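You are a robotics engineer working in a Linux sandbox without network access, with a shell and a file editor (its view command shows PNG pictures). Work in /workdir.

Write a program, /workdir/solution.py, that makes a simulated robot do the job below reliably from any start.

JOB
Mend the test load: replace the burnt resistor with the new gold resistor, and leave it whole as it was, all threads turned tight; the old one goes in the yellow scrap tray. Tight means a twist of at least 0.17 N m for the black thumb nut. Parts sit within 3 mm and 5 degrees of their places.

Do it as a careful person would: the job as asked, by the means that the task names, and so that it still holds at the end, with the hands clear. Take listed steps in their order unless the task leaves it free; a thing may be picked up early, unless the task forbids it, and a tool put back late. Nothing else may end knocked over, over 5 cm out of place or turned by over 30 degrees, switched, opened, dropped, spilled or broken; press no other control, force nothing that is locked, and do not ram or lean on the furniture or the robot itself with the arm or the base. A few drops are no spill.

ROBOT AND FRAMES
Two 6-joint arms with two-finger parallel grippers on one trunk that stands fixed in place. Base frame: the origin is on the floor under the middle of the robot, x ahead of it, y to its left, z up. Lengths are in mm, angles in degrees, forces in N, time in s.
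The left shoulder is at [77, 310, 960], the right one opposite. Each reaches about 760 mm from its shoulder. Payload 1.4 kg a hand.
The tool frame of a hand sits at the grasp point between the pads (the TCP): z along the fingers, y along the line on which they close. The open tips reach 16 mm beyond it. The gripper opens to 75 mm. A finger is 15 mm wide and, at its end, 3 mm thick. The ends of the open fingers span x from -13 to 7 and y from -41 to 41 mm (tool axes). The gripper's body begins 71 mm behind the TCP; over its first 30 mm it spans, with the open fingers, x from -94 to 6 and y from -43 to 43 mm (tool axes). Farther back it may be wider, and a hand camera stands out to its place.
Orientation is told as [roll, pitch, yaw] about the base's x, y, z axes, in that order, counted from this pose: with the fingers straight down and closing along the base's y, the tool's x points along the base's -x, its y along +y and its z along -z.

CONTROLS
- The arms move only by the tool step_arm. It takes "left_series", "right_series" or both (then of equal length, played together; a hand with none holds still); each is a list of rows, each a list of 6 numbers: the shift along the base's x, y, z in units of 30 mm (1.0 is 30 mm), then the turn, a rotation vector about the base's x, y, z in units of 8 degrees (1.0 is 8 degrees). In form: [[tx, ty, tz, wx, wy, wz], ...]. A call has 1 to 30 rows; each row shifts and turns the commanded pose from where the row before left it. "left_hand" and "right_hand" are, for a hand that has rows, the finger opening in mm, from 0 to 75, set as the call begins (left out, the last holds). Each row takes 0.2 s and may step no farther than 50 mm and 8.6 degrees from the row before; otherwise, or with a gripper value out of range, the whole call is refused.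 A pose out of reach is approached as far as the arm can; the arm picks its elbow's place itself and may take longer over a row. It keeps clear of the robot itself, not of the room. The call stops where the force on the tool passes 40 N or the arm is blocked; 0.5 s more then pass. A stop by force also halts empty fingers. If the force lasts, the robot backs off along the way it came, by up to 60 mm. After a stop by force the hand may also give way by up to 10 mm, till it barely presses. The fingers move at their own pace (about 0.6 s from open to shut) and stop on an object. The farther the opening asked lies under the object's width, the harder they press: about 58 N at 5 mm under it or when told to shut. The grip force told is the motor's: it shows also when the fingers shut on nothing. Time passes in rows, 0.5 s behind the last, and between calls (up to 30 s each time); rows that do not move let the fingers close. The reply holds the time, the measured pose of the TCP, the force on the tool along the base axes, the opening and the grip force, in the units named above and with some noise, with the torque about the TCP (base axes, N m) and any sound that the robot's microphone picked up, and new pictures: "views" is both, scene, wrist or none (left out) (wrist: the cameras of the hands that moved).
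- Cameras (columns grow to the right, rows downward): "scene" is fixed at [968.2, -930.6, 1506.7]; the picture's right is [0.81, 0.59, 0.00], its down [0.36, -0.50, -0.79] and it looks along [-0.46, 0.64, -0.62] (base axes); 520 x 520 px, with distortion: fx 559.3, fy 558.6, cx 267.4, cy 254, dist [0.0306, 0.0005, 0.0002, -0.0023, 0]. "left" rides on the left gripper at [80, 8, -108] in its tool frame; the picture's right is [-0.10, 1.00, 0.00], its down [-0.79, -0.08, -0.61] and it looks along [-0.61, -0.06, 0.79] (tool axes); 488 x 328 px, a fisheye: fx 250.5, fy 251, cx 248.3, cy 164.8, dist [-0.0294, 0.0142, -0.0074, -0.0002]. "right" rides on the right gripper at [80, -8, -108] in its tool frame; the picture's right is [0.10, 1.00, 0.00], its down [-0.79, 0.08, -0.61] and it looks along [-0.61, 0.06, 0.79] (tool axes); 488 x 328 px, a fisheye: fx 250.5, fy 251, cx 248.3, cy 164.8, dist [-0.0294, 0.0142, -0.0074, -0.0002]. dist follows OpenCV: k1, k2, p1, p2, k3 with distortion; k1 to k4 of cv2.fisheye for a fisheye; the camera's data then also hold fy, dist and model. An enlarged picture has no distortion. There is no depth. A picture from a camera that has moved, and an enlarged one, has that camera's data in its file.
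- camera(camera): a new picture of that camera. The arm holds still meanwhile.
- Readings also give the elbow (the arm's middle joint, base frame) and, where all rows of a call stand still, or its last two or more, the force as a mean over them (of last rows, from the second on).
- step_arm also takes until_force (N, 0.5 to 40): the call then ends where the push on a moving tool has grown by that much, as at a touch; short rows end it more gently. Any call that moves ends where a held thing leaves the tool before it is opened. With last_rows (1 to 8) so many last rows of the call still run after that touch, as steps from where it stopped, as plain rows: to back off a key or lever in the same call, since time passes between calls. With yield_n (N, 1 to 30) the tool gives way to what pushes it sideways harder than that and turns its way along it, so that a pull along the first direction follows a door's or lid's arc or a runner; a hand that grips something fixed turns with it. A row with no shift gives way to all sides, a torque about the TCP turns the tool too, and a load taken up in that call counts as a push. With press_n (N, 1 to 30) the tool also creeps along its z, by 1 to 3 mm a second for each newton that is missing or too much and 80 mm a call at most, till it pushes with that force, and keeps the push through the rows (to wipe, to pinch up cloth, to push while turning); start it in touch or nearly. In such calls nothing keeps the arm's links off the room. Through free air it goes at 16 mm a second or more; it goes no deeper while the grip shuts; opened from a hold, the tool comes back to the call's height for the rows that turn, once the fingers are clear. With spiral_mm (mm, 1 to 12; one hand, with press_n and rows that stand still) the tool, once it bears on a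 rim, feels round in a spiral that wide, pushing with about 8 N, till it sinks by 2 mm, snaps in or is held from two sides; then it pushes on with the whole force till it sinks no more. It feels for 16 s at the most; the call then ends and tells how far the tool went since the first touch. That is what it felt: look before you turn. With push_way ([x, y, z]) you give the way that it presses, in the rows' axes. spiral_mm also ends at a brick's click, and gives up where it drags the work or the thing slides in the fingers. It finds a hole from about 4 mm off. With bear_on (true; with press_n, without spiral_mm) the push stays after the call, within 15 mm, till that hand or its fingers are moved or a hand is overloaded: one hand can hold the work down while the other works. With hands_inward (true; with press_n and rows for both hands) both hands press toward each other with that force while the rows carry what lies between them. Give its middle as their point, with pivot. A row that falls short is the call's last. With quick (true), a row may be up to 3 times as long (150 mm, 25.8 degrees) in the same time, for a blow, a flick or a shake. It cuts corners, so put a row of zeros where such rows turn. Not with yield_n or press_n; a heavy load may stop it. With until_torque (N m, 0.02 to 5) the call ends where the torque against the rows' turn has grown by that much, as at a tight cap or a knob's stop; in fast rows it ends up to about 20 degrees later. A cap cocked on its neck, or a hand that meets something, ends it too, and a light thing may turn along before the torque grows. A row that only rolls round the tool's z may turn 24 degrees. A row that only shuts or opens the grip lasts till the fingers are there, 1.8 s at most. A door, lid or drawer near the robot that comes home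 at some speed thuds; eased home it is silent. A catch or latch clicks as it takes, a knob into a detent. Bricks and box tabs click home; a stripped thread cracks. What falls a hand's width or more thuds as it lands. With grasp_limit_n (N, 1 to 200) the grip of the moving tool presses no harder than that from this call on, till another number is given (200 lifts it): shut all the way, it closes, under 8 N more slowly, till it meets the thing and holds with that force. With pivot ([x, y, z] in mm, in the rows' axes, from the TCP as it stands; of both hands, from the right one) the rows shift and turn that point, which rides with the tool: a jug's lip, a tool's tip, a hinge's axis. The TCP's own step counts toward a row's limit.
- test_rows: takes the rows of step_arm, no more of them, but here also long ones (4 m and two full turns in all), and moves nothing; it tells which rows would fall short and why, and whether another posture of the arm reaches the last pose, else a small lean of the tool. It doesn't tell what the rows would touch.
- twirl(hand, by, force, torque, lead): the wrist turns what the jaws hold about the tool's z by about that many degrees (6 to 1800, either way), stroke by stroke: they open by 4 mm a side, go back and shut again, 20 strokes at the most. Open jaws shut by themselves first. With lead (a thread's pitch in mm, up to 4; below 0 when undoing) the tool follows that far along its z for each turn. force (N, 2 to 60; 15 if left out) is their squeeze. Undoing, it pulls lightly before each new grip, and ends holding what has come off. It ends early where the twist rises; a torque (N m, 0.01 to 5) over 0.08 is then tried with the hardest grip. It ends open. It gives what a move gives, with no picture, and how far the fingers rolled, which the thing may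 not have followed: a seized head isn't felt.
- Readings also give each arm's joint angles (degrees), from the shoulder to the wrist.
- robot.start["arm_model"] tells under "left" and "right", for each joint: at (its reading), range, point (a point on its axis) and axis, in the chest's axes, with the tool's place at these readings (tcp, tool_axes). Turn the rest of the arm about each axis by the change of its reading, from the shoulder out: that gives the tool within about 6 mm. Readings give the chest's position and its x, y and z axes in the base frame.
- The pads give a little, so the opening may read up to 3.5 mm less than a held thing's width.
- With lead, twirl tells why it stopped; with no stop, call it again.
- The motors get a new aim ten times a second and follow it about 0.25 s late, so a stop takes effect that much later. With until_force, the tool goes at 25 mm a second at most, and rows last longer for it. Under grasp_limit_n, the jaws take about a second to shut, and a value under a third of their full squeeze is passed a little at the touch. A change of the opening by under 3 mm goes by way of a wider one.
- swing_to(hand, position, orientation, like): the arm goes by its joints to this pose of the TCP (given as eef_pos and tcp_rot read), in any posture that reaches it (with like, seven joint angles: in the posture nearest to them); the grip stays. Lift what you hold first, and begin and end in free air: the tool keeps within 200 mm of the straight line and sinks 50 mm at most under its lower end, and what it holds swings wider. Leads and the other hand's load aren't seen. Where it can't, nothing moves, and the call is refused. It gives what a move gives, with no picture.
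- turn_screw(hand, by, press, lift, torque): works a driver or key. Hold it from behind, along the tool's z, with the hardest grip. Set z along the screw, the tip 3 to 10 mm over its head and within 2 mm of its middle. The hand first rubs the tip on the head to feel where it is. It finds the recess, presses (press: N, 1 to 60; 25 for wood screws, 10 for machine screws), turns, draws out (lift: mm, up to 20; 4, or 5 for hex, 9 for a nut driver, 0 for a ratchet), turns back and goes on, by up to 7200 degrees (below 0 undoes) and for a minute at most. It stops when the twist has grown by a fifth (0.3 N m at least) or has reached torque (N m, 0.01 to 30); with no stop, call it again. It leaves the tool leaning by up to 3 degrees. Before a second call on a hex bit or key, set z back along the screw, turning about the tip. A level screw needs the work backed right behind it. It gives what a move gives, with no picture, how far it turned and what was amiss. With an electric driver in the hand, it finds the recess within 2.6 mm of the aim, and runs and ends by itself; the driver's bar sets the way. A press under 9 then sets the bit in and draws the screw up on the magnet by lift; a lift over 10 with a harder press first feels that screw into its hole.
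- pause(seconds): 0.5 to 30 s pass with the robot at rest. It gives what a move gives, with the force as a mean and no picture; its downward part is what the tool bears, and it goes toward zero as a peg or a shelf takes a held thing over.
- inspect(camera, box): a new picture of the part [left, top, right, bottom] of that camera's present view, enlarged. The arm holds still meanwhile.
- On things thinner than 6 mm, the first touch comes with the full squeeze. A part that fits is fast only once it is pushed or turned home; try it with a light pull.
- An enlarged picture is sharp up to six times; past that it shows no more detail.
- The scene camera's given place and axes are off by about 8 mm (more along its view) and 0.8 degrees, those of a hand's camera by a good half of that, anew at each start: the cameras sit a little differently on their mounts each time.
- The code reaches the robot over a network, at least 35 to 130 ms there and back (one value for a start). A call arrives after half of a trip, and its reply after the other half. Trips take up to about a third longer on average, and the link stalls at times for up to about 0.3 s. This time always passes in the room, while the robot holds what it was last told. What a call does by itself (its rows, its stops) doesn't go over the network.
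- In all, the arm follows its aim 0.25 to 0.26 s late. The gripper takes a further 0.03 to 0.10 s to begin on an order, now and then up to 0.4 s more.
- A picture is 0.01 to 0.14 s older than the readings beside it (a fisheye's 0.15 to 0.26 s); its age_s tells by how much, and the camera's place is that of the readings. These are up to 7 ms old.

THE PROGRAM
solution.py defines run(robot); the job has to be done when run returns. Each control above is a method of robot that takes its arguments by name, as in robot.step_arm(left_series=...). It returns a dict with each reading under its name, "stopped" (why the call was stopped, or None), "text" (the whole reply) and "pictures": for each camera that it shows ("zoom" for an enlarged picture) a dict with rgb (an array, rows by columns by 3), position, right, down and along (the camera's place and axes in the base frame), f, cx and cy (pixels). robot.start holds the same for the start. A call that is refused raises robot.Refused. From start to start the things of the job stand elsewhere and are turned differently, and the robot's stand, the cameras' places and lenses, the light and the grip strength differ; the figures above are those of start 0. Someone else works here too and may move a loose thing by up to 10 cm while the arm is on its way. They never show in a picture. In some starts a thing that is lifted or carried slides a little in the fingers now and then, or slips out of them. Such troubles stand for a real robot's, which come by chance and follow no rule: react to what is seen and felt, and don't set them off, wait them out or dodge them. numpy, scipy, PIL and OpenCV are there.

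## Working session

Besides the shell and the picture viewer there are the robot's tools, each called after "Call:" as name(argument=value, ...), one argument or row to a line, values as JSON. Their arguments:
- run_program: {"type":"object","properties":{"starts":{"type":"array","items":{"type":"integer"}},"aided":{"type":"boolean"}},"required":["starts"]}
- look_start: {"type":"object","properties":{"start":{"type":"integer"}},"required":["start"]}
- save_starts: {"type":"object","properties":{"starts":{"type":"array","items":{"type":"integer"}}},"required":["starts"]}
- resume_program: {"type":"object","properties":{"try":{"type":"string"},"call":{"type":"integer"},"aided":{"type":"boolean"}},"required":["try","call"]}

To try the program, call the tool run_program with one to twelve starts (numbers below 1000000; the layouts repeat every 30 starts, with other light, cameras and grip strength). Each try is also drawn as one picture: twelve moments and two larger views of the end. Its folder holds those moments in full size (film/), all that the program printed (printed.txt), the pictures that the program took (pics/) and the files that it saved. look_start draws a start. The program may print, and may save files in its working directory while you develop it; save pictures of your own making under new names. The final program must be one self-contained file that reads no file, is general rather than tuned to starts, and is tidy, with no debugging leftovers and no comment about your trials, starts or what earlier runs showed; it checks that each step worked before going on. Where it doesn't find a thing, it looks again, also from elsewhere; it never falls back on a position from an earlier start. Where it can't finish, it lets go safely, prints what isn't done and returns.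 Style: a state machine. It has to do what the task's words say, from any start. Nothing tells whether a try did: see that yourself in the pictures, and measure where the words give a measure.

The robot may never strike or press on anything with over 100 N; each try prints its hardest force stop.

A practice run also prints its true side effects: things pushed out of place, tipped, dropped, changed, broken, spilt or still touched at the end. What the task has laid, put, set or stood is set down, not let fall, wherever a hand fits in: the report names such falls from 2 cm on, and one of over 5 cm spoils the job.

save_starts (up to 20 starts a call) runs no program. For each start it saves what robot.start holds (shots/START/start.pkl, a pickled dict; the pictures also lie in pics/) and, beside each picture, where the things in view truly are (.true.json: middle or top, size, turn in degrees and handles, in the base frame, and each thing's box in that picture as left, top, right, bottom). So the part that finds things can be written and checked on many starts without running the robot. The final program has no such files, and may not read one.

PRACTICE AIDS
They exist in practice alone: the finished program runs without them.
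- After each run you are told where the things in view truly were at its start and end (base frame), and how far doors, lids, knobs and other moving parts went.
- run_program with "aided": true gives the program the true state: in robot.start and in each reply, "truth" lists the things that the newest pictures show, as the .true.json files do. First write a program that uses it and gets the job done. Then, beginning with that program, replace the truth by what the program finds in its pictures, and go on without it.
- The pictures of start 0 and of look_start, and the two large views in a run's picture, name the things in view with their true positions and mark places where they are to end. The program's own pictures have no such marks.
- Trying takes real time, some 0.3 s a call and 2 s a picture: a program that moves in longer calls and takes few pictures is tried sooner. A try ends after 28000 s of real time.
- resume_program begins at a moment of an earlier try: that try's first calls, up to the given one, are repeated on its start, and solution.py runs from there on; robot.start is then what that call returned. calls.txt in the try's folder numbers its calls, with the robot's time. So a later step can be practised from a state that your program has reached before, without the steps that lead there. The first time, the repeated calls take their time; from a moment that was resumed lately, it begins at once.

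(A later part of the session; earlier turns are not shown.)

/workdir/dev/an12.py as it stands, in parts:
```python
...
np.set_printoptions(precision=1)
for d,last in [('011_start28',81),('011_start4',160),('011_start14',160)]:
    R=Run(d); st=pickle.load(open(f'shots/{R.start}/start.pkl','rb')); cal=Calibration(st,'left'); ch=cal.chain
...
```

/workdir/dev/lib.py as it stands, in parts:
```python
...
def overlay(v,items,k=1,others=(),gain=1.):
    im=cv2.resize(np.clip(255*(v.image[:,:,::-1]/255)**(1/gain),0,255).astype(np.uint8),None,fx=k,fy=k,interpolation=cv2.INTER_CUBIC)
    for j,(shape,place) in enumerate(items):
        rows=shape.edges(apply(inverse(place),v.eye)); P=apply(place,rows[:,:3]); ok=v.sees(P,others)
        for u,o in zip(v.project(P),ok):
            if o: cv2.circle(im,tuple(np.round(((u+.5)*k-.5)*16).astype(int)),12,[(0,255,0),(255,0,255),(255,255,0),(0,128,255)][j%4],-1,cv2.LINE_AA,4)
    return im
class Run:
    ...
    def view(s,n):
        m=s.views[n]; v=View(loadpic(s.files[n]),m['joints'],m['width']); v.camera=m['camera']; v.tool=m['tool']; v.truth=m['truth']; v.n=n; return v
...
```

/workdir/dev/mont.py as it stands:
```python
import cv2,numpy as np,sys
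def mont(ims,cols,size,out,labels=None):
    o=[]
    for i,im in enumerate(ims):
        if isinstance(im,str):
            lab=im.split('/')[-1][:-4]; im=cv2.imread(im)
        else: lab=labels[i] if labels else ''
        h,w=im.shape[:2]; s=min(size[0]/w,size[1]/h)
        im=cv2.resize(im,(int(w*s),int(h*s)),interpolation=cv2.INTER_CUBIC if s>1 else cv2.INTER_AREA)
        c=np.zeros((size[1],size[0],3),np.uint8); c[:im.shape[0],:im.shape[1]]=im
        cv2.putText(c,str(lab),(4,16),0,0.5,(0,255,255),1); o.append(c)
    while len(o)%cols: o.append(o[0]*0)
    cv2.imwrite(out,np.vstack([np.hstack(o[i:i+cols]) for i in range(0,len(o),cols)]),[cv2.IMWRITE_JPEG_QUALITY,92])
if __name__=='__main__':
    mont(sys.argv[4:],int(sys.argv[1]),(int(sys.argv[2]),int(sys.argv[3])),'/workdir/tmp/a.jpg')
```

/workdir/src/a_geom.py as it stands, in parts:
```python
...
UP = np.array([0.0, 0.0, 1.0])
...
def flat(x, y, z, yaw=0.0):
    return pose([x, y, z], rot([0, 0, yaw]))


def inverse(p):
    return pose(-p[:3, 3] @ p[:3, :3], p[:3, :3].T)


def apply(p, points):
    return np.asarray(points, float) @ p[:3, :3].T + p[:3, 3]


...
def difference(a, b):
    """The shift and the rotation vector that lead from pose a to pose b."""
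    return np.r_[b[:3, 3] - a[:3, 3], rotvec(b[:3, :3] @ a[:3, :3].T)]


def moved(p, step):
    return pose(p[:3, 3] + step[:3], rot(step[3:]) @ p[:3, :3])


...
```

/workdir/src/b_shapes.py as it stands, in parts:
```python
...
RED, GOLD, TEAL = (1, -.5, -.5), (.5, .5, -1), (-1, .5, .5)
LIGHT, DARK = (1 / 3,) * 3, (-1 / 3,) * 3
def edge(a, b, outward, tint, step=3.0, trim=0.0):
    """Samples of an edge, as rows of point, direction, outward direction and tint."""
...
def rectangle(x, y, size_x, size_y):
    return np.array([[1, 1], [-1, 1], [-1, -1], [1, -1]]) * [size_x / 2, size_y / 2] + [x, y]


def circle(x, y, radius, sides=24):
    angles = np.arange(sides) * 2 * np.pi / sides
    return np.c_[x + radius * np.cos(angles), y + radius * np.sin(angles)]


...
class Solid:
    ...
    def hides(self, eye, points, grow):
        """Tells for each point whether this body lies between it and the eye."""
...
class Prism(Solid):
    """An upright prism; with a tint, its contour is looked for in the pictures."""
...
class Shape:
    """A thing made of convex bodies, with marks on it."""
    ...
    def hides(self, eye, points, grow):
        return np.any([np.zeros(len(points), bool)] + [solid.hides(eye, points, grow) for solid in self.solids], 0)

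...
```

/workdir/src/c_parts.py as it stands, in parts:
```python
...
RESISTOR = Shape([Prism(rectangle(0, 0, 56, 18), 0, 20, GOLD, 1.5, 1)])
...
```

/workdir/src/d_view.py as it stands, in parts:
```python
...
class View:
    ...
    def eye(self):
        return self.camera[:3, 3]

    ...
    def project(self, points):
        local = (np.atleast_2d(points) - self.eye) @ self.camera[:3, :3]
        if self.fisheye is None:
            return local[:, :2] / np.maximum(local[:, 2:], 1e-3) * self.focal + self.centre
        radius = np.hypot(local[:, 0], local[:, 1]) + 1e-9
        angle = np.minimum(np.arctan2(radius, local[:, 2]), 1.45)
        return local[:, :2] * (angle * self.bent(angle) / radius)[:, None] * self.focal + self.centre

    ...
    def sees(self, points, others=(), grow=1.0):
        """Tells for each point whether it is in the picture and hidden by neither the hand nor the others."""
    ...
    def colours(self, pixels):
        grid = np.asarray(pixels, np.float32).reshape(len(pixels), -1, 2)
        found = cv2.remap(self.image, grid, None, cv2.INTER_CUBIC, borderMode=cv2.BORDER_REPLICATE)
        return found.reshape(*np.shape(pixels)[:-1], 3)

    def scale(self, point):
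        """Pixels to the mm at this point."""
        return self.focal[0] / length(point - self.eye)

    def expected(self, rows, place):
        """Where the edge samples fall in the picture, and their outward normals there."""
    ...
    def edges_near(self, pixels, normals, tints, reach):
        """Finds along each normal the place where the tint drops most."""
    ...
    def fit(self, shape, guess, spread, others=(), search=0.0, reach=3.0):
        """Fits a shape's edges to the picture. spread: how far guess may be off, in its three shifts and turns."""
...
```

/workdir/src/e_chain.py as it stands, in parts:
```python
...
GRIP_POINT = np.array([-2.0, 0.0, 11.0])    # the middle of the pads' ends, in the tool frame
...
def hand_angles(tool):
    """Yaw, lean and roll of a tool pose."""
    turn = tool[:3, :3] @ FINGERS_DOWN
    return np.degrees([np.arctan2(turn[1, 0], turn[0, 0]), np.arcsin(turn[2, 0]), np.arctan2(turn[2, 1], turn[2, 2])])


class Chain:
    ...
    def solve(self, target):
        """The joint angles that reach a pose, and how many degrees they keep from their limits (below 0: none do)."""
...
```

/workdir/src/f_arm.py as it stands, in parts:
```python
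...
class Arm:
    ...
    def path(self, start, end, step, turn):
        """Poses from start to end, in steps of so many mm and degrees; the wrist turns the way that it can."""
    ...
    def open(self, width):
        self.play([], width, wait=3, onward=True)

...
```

View /workdir/tmp/a.jpg

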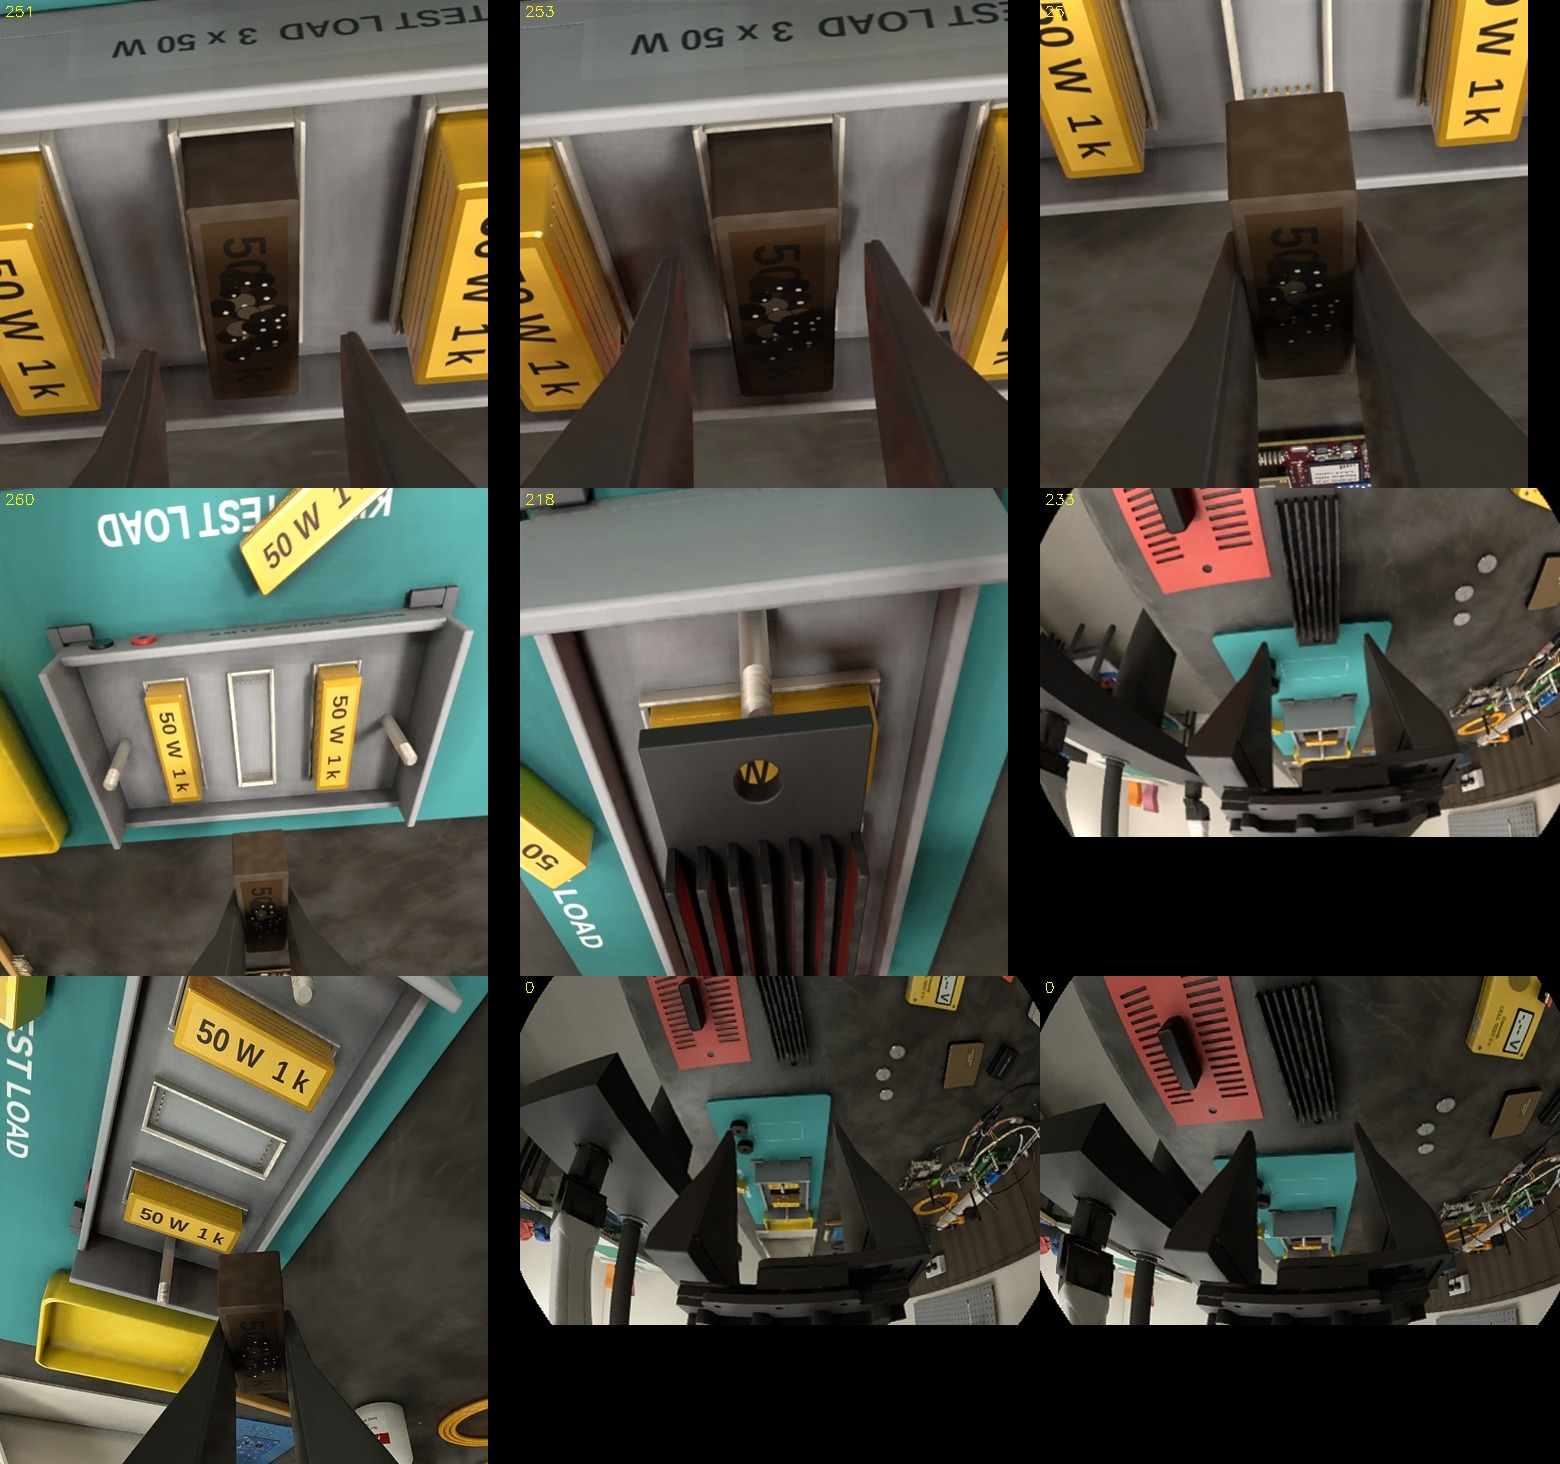

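```bash
cd /workdir
cat > dev/an13.py <<'EOF'
import sys; sys.path.insert(0,'/workdir/dev')
from lib import *
R=Run('011_start4')
TWO=Shape([Prism(rectangle(0,y,56,18),16,36,GOLD,1.5,1) for y in(-42,42)])
def refine(v):
    f=v.fit(TWO,np.eye(4),[3,3,3,.3,.3,.5],search=5); print(v.n,difference(np.eye(4),f.pose),round(f.support,2)); b=inverse(f.pose); v.camera=b@v.camera; v.tool=b@v.tool; return v
def ortho(v,o,ex,ey,w,h,res,grid=10):
    u,t=np.meshgrid(np.arange(-w/2,w/2,res),np.arange(-h/2,h/2,res)); P=np.array(o)+u.reshape(-1,1)*ex+t.reshape(-1,1)*ey
    im=np.clip(v.colours(v.project(P).reshape(*u.shape,2)),0,255)[:,:,::-1].astype(np.uint8).copy()
    for a in np.arange(-int(w/2/grid),w/2/grid)*grid:
        for b in np.arange(-int(h/2/grid),h/2/grid)*grid: cv2.circle(im,(int(round((a+w/2)/res)),int(round((b+h/2)/res))),1+(a==0 or b==0),(255,0,255),-1)
    return im
if __name__=='__main__':
    X,Y=np.eye(3)[:2]
    a=refine(R.view(260)); b=refine(R.view(239)); c=R.view(197); d=R.view(205)
    ims=[ortho(a,[0,0,21],Y,X,200,110,.25),ortho(b,[0,0,52],Y,X,200,110,.25),ortho(R.view(169),[-46,0,30],Y,-UP,200,60,.25),ortho(c,[0,0,52],Y,X,200,110,.25)]
    mont(ims,2,(800,440),'tmp/a.jpg',['z21','z52','x-46 z0=30','z52'])
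EOF
python3 dev/an13.py
```

```text
260 [-1.8   2.28 -3.92 -0.05  0.2   0.33] 0.5
239 [ 2.26  1.15 -0.73  0.58  0.24  0.35] 0.54
```

View /workdir/tmp/a.jpg

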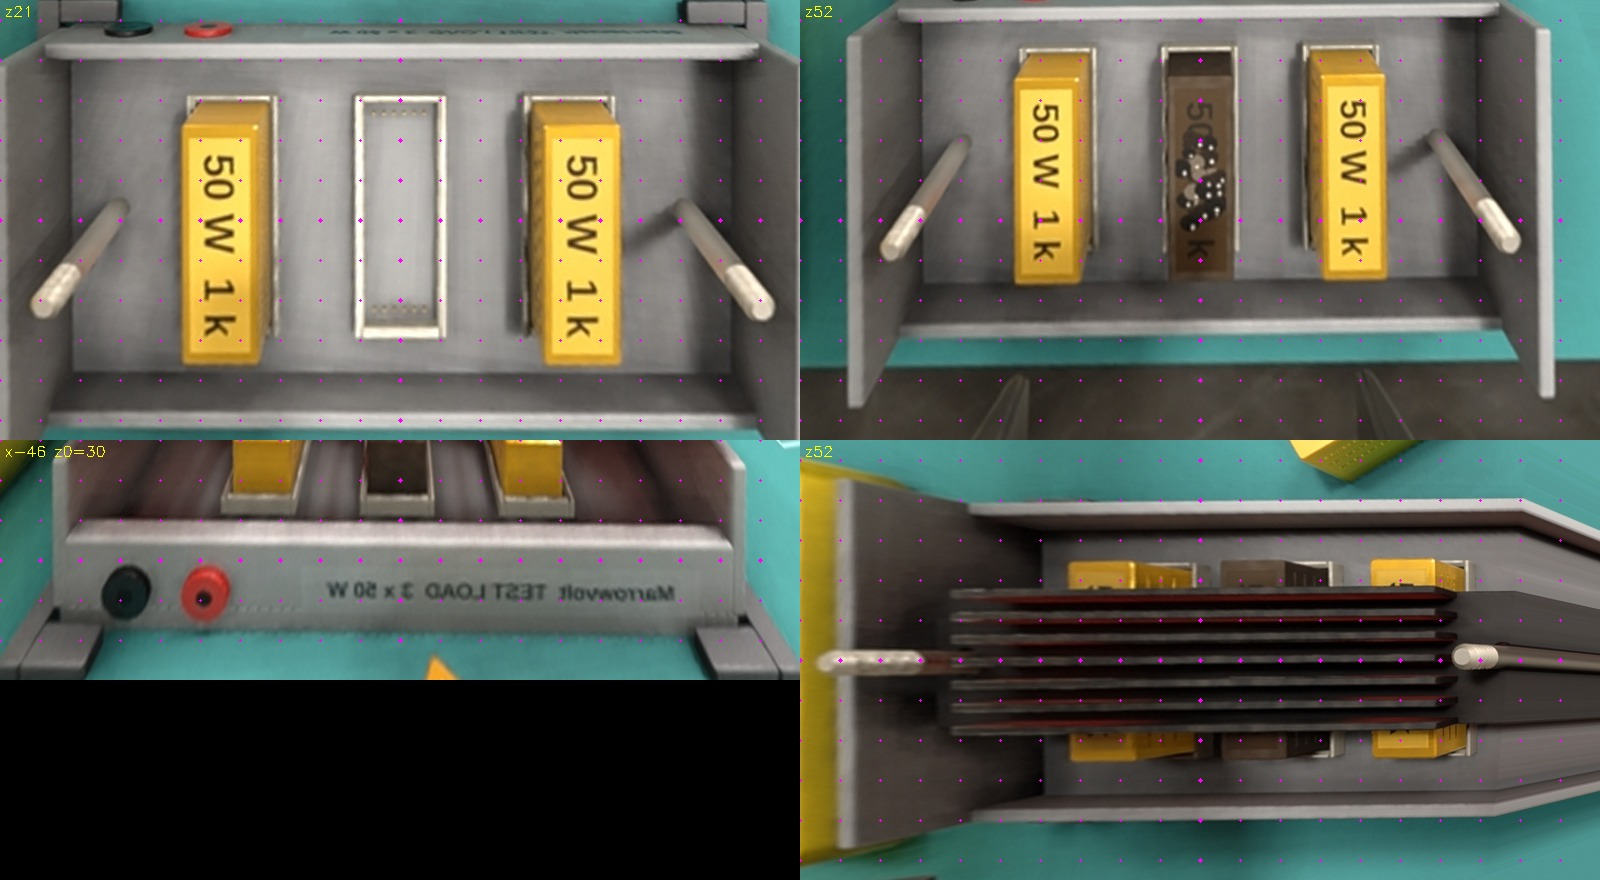

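```bash
cd /workdir; cat > dev/an14.py <<'EOF'
import sys; sys.path.insert(0,'/workdir/dev')
from lib import *
def sym(a,b,out,tint,step=3,trim=0,mx=(1,-1),my=(1,-1)):
    return np.vstack([edge(np.multiply(a,m),np.multiply(b,m),np.multiply(out,m),tint,step,trim) for m in [(i,j,1) for i in mx for j in my]])
def groups(p,burnt):
    G={}
    G['end_o']=sym((0,p['end_o'],52),(44,p['end_o'],52),(0,1,0),LIGHT); G['end_i']=sym((0,p['end_i'],52),(44,p['end_i'],52),(0,-1,0),LIGHT)
    G['end_x']=sym((p['end_x'],85.5,52),(p['end_x'],87.5,52),(1,0,0),LIGHT,1)
    G['fr_o']=sym((p['fr_o'],0,p['zf']),(p['fr_o'],82,p['zf']),(1,0,0),LIGHT,4); G['fr_i']=sym((p['fr_i'],0,p['zf']),(p['fr_i'],82,p['zf']),(-1,0,0),LIGHT,4)
    G['ry_o']=sym((0,p['ry_o'],p['zr']),(27,p['ry_o'],p['zr']),(0,1,0),LIGHT); G['ry_i']=sym((0,p['ry_i'],p['zr']),(27,p['ry_i'],p['zr']),(0,-1,0),LIGHT)
    G['rx_o']=sym((p['rx_o'],0,p['zr']),(p['rx_o'],9,p['zr']),(1,0,0),LIGHT,1.5); G['rx_i']=sym((p['rx_i'],0,p['zr']),(p['rx_i'],9,p['zr']),(-1,0,0),LIGHT,1.5)
    G['lab_y']=np.vstack([sym((0,42+s*p['lab_y'],p['zt']),(24,42+s*p['lab_y'],p['zt']),(0,s,0),LIGHT) for s in(-1,1)])
    G['lab_x']=sym((p['lab_x'],36,p['zt']),(p['lab_x'],48,p['zt']),(1,0,0),LIGHT,2)
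    G['top_y']=np.vstack([sym((0,42+s*p['top_y'],p['zt']),(26,42+s*p['top_y'],p['zt']),(0,s,0),GOLD) for s in(-1,1)])
    G['top_x']=sym((p['top_x'],35,p['zt']),(p['top_x'],49,p['zt']),(1,0,0),GOLD,2)
    return G
p=dict(end_o=88,end_i=85,end_x=46,fr_o=46,fr_i=43,zf=35,ry_o=11.1,ry_i=9.6,rx_o=30.1,rx_i=28.6,zr=21,lab_y=7.3,lab_x=25.5,zt=36,top_y=9,top_x=28)
def solids(p,burnt):
    return [Prism(rectangle(0,s*86.5,92,3),8,52) for s in(-1,1)]+[Prism(rectangle(s*44.5,0,3,170),8,p['zf']) for s in(-1,1)]+[Prism(rectangle(0,y,56,18),16,36) for y in((-42,0,42) if burnt else (-42,42))]
V=[]
for d,ns in [('011_start4',[(236,1),(239,1),(242,1),(245,1),(248,1),(251,1),(260,0),(263,0),(257,0)]),('011_start14',[(231,1),(234,1),(237,1),(240,1),(243,1),(255,0),(258,0),(252,0)])]:
    R=Run(d)
    for n,b in ns: v=R.view(n); V.append([v,b,np.eye(4)])
for it in range(5):
    data=[]
    for e in V:
        v,b,T=e; G=groups(p,b); S=Shape(solids(p,b),list(G.values()))
        oth=[(RESISTOR,flat(*(apply(v.tool,GRIP_POINT)-15*UP),hand_angles(v.tool)[0]))] if not b else []
        f=v.fit(S,T,[3,3,3,1,1,1],oth,search=5 if it==0 else 0,reach=1.5); e[2]=T=f.pose
        rows=np.vstack(list(G.values())); gid=np.concatenate([[i]*len(g) for i,g in enumerate(G.values())]); eye=apply(inverse(T),v.eye)
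        ok=~S.hides(eye,rows[:,:3],-.6)&v.sees(apply(T,rows[:,:3]),oth)
        ok&=~((gid>=11)&(((eye-rows[:,:3])*rows[:,6:9]).sum(1)>0))
        px,nr=v.expected(rows,T); q,g=v.edges_near(px,nr,rows[:,9:],max(2,(1.2 if it<2 else .7)*v.scale(T[:3,3]+30*UP))); data.append((ok&g,q,nr,gid,ok))
        if it==4: print(v.n,difference(np.eye(4),T),round(f.support,2))
    keys=list(p); x0=np.array([p[k] for k in keys])
    def res(x):
        pp=dict(zip(keys,x)); rows=np.vstack(list(groups(pp,0).values())); o=[]
        for i,((v,b,T),(ok,q,nr,gid,_)) in enumerate(zip(V,data)):
            TT=moved(T,x[len(keys)+6*i:][:6]); o.append((((v.project(apply(TT,rows[:,:3]))-q)*nr).sum(1)/v.scale(30*UP))[ok])
        return np.concatenate(o)
    x=np.r_[x0,np.zeros(6*len(V))]
    for k in range(2):
        e=res(x); Jm=np.stack([res(x+.02*u)-e for u in np.eye(len(x))],1)/.02; w=1/(1+(e/.25)**2)**2/.04
        pr=np.full(len(x),.1); pr[[0,1]]=3000 ; pr[keys.index('zt')]=3000
        c=np.zeros(len(x)); c[0]=c[1]=1
        Hh=Jm.T@(Jm*w[:,None])+np.diag(np.where(np.arange(len(x))<2,0,pr))+1e5*np.outer(c,c)
        x=x-np.linalg.solve(Hh,Jm.T@(w*e)+1e5*c*(x[0]+x[1]-173))
    p=dict(zip(keys,x[:len(keys)].round(2).tolist()))
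    for i,e_ in enumerate(V): e_[2]=moved(e_[2],x[len(keys)+6*i:][:6])
print(p); e=res(x); gid=np.concatenate([d[3][d[0]] for d in data]); tot=np.concatenate([d[3][d[4]] for d in data])
for i,k in enumerate(groups(p,0)): print(k,(gid==i).sum(),(tot==i).sum(),np.percentile(abs(e[gid==i]),[50,80]))
pickle.dump([(v.n,T) for v,b,T in V],open('tmp/casefits.pkl','wb'))
mont([overlay(v,[(Shape(solids(p,b),list(groups(p,b).values())),T)],2) for v,b,T in [V[i] for i in(1,2,6,15)]],2,(780,780),'tmp/a.jpg')
EOF
time python3 dev/an14.py
```

```text
236 [ 0.01  1.09 -0.25  0.37 -0.55  0.59] 0.69
239 [-1.35  0.93 -0.59  0.2  -0.07  0.81] 0.73
242 [ 1.25 -0.38  0.12 -0.07 -0.53  0.54] 0.73
245 [-0.62 -3.34 -1.89 -1.03  0.4   0.32] 0.62
248 [-2.55 -0.76 -0.64 -0.09  1.29  0.17] 0.68
251 [-0.05 -0.01 -0.24  0.13 -0.17  0.36] 0.58
260 [-3.2   2.51 -3.8   0.46  0.7   0.44] 0.65
263 [ 2.45 -2.99 -0.43 -0.69 -0.26  0.47] 0.65
257 [ 2.85  0.87  0.66 -0.15 -2.75  0.43] 0.6
231 [ 1.07  0.83 -0.35  0.19 -0.36  0.39] 0.78
234 [ 0.4  -0.47 -0.45  0.05 -0.53  0.3 ] 0.71
237 [ 1.72 -0.57  0.14 -0.31 -0.    0.32] 0.8
240 [-0.08 -0.18  1.93  0.42 -0.26  0.23] 0.51
243 [-2.54 -0.34 -0.44  0.11  1.54  0.24] 0.71
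255 [ 0.66 -0.01 -0.03 -0.03  0.    0.3 ] 0.75
258 [ 2.22 -1.64 -0.44 -0.72 -0.14  0.3 ] 0.75
252 [ 2.34  0.2   0.52  0.52 -2.03  0.94] 0.64
{'end_o': 88.12, 'end_i': 84.88, 'end_x': 46.29, 'fr_o': 46.34, 'fr_i': 42.78, 'zf': 34.66, 'ry_o': 11.32, 'ry_i': 10.14, 'rx_o': 30.05, 'rx_i': 28.9, 'zr': 21.22, 'lab_y': 7.03, 'lab_x': 25.37, 'zt': 36.49, 'top_y': 8.72, 'top_x': 27.83}
end_o 700 703 [0.09 0.23]
end_i 667 710 [0.38 0.52]
end_x 60 88 [0.14 0.71]
fr_o 676 1118 [0.04 0.09]
fr_i 919 1129 [0.08 0.25]
ry_o 453 467 [0.08 0.14]
ry_i 445 450 [0.15 0.62]
rx_o 212 252 [0.19 0.76]
rx_i 208 228 [0.2  0.78]
lab_y 997 1002 [0.08 0.15]
lab_x 327 370 [0.16 0.89]
top_y 522 522 [0.08 0.16]
top_x 168 259 [0.05 0.13]
real	0m7.715s
user	0m8.503s
sys	0m0.223s
```

```bash
cd /workdir && ls && wc -l src/* dev/*
```

```text
dev
pics
runs
shots
solution.py
src
start0
tab.py
tmp
   84 src/a_geom.py
  117 src/b_shapes.py
   16 src/c_parts.py
  142 src/d_view.py
  126 src/e_chain.py
  100 src/f_arm.py
   39 dev/an10.py
   14 dev/an11.py
   33 dev/an12.py
   17 dev/an13.py
   53 dev/an14.py
   19 dev/an2.py
   36 dev/an6.py
   41 dev/an7.py
   54 dev/an8.py
   35 dev/an9.py
   45 dev/dbg.py
   19 dev/e1.py
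   26 dev/e2.py
   29 dev/e3.py
   17 dev/e4.py
   28 dev/e5.py
   24 dev/e6.py
   31 dev/lib.py
    2 dev/mk.sh
   15 dev/mont.py
  122 dev/s1.py
   90 dev/vlib.py
   35 dev/xlib.py
 1409 total
```

```bash
cd /workdir && cat src/a_geom.py src/b_shapes.py src/c_parts.py
```

```text
"""Mends the test load with the left arm, guided by the camera on its hand.

Lengths are in mm and angles in degrees; poses are 4 x 4 matrices. The work frame has its
origin on the table under the middle of the case, x away from the robot and z up.
"""
from collections import namedtuple

import cv2
import numpy as np
from scipy.optimize import least_squares
from scipy.spatial import ConvexHull


class Trouble(Exception):
    """The job cannot go on."""


# ------------------------------------------------------------------ poses

UP = np.array([0.0, 0.0, 1.0])
FINGERS_DOWN = np.diag([-1.0, 1.0, -1.0])


def rot(vector):
    return cv2.Rodrigues(np.radians(np.asarray(vector, float)))[0]


def rotvec(matrix):
    return np.degrees(cv2.Rodrigues(np.ascontiguousarray(matrix[:3, :3]))[0].ravel())


def pose(position=(0, 0, 0), rotation=np.eye(3)):
    result = np.eye(4)
    result[:3, :3], result[:3, 3] = rotation, position
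    return result


def flat(x, y, z, yaw=0.0):
    return pose([x, y, z], rot([0, 0, yaw]))


def inverse(p):
    return pose(-p[:3, 3] @ p[:3, :3], p[:3, :3].T)


def apply(p, points):
    return np.asarray(points, float) @ p[:3, :3].T + p[:3, 3]


def about(point, vector):
    """The turn by a rotation vector about a point."""
    turn = rot(vector)
    return pose(point - turn @ point, turn)


def raised(p, height):
    return pose(height * UP) @ p


def difference(a, b):
    """The shift and the rotation vector that lead from pose a to pose b."""
    return np.r_[b[:3, 3] - a[:3, 3], rotvec(b[:3, :3] @ a[:3, :3].T)]


def moved(p, step):
    return pose(p[:3, 3] + step[:3], rot(step[3:]) @ p[:3, :3])


def heading(p):
    return np.degrees(np.arctan2(p[1, 0], p[0, 0]))


def tilt(p):
    return np.degrees(np.arccos(np.clip(p[2, 2], -1, 1)))


def wrap(angle, period=360.0):
    return (angle + period / 2) % period - period / 2


def length(vector):
    return float(np.linalg.norm(vector))


# ------------------------------------------------------------------ shapes

# A tint weighs red, green and blue so that a thing stands out from what surrounds it.
RED, GOLD, TEAL = (1, -.5, -.5), (.5, .5, -1), (-1, .5, .5)
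LIGHT, DARK = (1 / 3,) * 3, (-1 / 3,) * 3


def edge(a, b, outward, tint, step=3.0, trim=0.0):
    """Samples of an edge, as rows of point, direction, outward direction and tint."""
    a, b = np.asarray(a, float), np.asarray(b, float)
    size = length(b - a)
    way = (b - a) / size
    count = max(1, round((size - 2 * trim) / step))
    along = trim + (np.arange(count) + .5) / count * (size - 2 * trim)
    return np.c_[a + along[:, None] * way, np.tile(np.r_[way, outward, tint], (count, 1))]


def rectangle(x, y, size_x, size_y):
    return np.array([[1, 1], [-1, 1], [-1, -1], [1, -1]]) * [size_x / 2, size_y / 2] + [x, y]


def circle(x, y, radius, sides=24):
    angles = np.arange(sides) * 2 * np.pi / sides
    return np.c_[x + radius * np.cos(angles), y + radius * np.sin(angles)]


def mark(outline, z, tint, step=3.0, trim=0.0):
    """The edge of a flat patch that has more of the tint than what lies around it."""
    return np.vstack([edge([*a, z], [*b, z], [b[1] - a[1], a[0] - b[0], 0] / np.hypot(*(b - a)), tint, step, trim)
                      for a, b in zip(outline, np.roll(outline, -1, 0))])


class Solid:
    """A convex body."""

    def __init__(self, corners):
        self.corners = np.asarray(corners, float)
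        self.planes = np.unique(ConvexHull(self.corners).equations.round(6), axis=0)

    def hides(self, eye, points, grow):
        """Tells for each point whether this body lies between it and the eye."""
        outside = self.planes[:, :3] @ eye + self.planes[:, 3] - grow
        rate = (points - eye) @ self.planes[:, :3].T
        crossing = -outside / np.where(np.abs(rate) < 1e-9, 1e-9, rate)
        enters = np.where(rate <= -1e-9, crossing, 0).max(1)
        leaves = np.where(rate > -1e-9, crossing, 1).min(1)
        return np.maximum(enters, 0) < np.minimum(leaves, 1)

    def gap(self, points):
        return (points @ self.planes[:, :3].T + self.planes[:, 3]).max(1).min()

    def contour(self, eye):
        return []


class Prism(Solid):
    """An upright prism; with a tint, its contour is looked for in the pictures."""

    def __init__(self, outline, low, high, tint=None, step=2.0, trim=0.0):
        count = len(outline)
        super().__init__(np.c_[np.vstack([outline, outline]), np.repeat([low, high], count)])
        self.edges = []
        if tint is None:
            return
        sides = np.roll(outline, -1, 0) - outline
        normals = np.c_[sides[:, 1], -sides[:, 0], np.zeros(count)] / np.hypot(*sides.T)[:, None]
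        for i in range(count):
            a, b = outline[i], outline[(i + 1) % count]
            for start, end, other in (([*a, high], [*b, high], UP), ([*a, low], [*b, low], -UP),
                                      ([*a, low], [*a, high], normals[i - 1])):
                samples = edge(start, end, normals[i] + other, tint, step, trim)
                self.edges.append((np.array(start), normals[i], other, samples))

    def contour(self, eye):
        return [samples for point, one, other, samples in self.edges
                if ((eye - point) @ one > 0) != ((eye - point) @ other > 0)]


class Shape:
    """A thing made of convex bodies, with marks on it."""

    def __init__(self, solids, marks=()):
        self.solids, self.marks = solids, list(marks)
        self.corners = np.vstack([np.zeros((0, 3))] + ([s.corners for s in solids] or [m[:, :3] for m in marks]))

    def hides(self, eye, points, grow):
        return np.any([np.zeros(len(points), bool)] + [solid.hides(eye, points, grow) for solid in self.solids], 0)

    def gap(self, points):
        return min(solid.gap(points) for solid in self.solids)

    def edges(self, eye, with_marks=True):
        contours = [samples for solid in self.solids for samples in solid.contour(eye)]
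        rows = np.vstack(contours + (self.marks if with_marks or not contours else []))
        return rows[~self.hides(eye, rows[:, :3], -0.15)]


def hand_shape(width):
    """The fingers at this opening and the gripper's body, in the tool frame."""
    solids = [Prism(rectangle(-44, 0, 100, 120), -200, -71)]
    sections = ((16, -6, 2.5), (-15, -28, 6.5), (-71, -70, 24))
    for side in (-1, 1):
        for pair in (sections[:2], sections[1:]):
            solids.append(Solid([[x, side * (width / 2 + y), z]
                                 for z, back, thick in pair for x in (6, back) for y in (0, thick)]))
    return Shape(solids)


def fingertip_shape(width):
    """The edges that the camera sees of the fingers' ends, in the tool frame."""
    lines = (((5.5, 1.1, 16), (5.5, 2.0, 16), (1, 0, 1), .15), ((6, 2.56, 13), (6, 5.21, -2), (0, 1, 0), 1.5),
             ((3, -.28, 16), (-4, -.28, 16), (0, -1, 0), 1.4), ((-8, -.32, 13), (-16, -.68, 1.5), (0, -1, 0), 2.8))
    half = np.array([0, width / 2, 0])
    return Shape([], [edge((a + half) * mirror, (b + half) * mirror, np.multiply(out, mirror), (.3, -.65, -.65), step)
                      for a, b, out, step in lines for mirror in ((1, 1, 1), (1, -1, 1))])


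# The parts. Each has its origin in the middle of its underside.
BOARD_TOP, POCKET_FLOOR, SINK_SEAT, COVER_SEAT, NUT_SEAT, STUD_TOP = 8.0, 16.0, 36.0, 52.0, 55.0, 63.0
STUD_Y, POCKET_PITCH = 72.0, 42.0
NUT_RADIUS, NUT_HEIGHT, THREAD_PITCH = 12.2, 15.0, 1.0

COVER = Shape([Prism(rectangle(0, 0, 92, 176), 0, 3, RED, 2.5, 1), Prism(rectangle(0, 0, 13, 54), 3, 24)],
              [mark(rectangle(x, y, 24, 3.2), 3, (-1, 0, 0), 8, 1)
               for x in (-26, 26) for y in range(-56, 57, 8)])
NUT = Shape([Prism(circle(0, 0, NUT_RADIUS, 48), 0, NUT_HEIGHT, DARK)], [mark(circle(0, 0, 3.2), NUT_HEIGHT, DARK)])
BOARD = Shape([Prism(rectangle(-10, 0, 170, 470), 0, BOARD_TOP, TEAL, 5, 8)])
CASE = Shape([Prism(rectangle(0, 0, 92, 176), BOARD_TOP, COVER_SEAT)])
SINK = Shape([Prism(rectangle(0, 0, 36, 160), 0, 16, DARK)])
RESISTOR = Shape([Prism(rectangle(0, 0, 56, 18), 0, 20, GOLD, 1.5, 1)])
TRAY = Shape([Prism(rectangle(0, 0, 120, 90), 0, 26, GOLD, 3, 8)])
```

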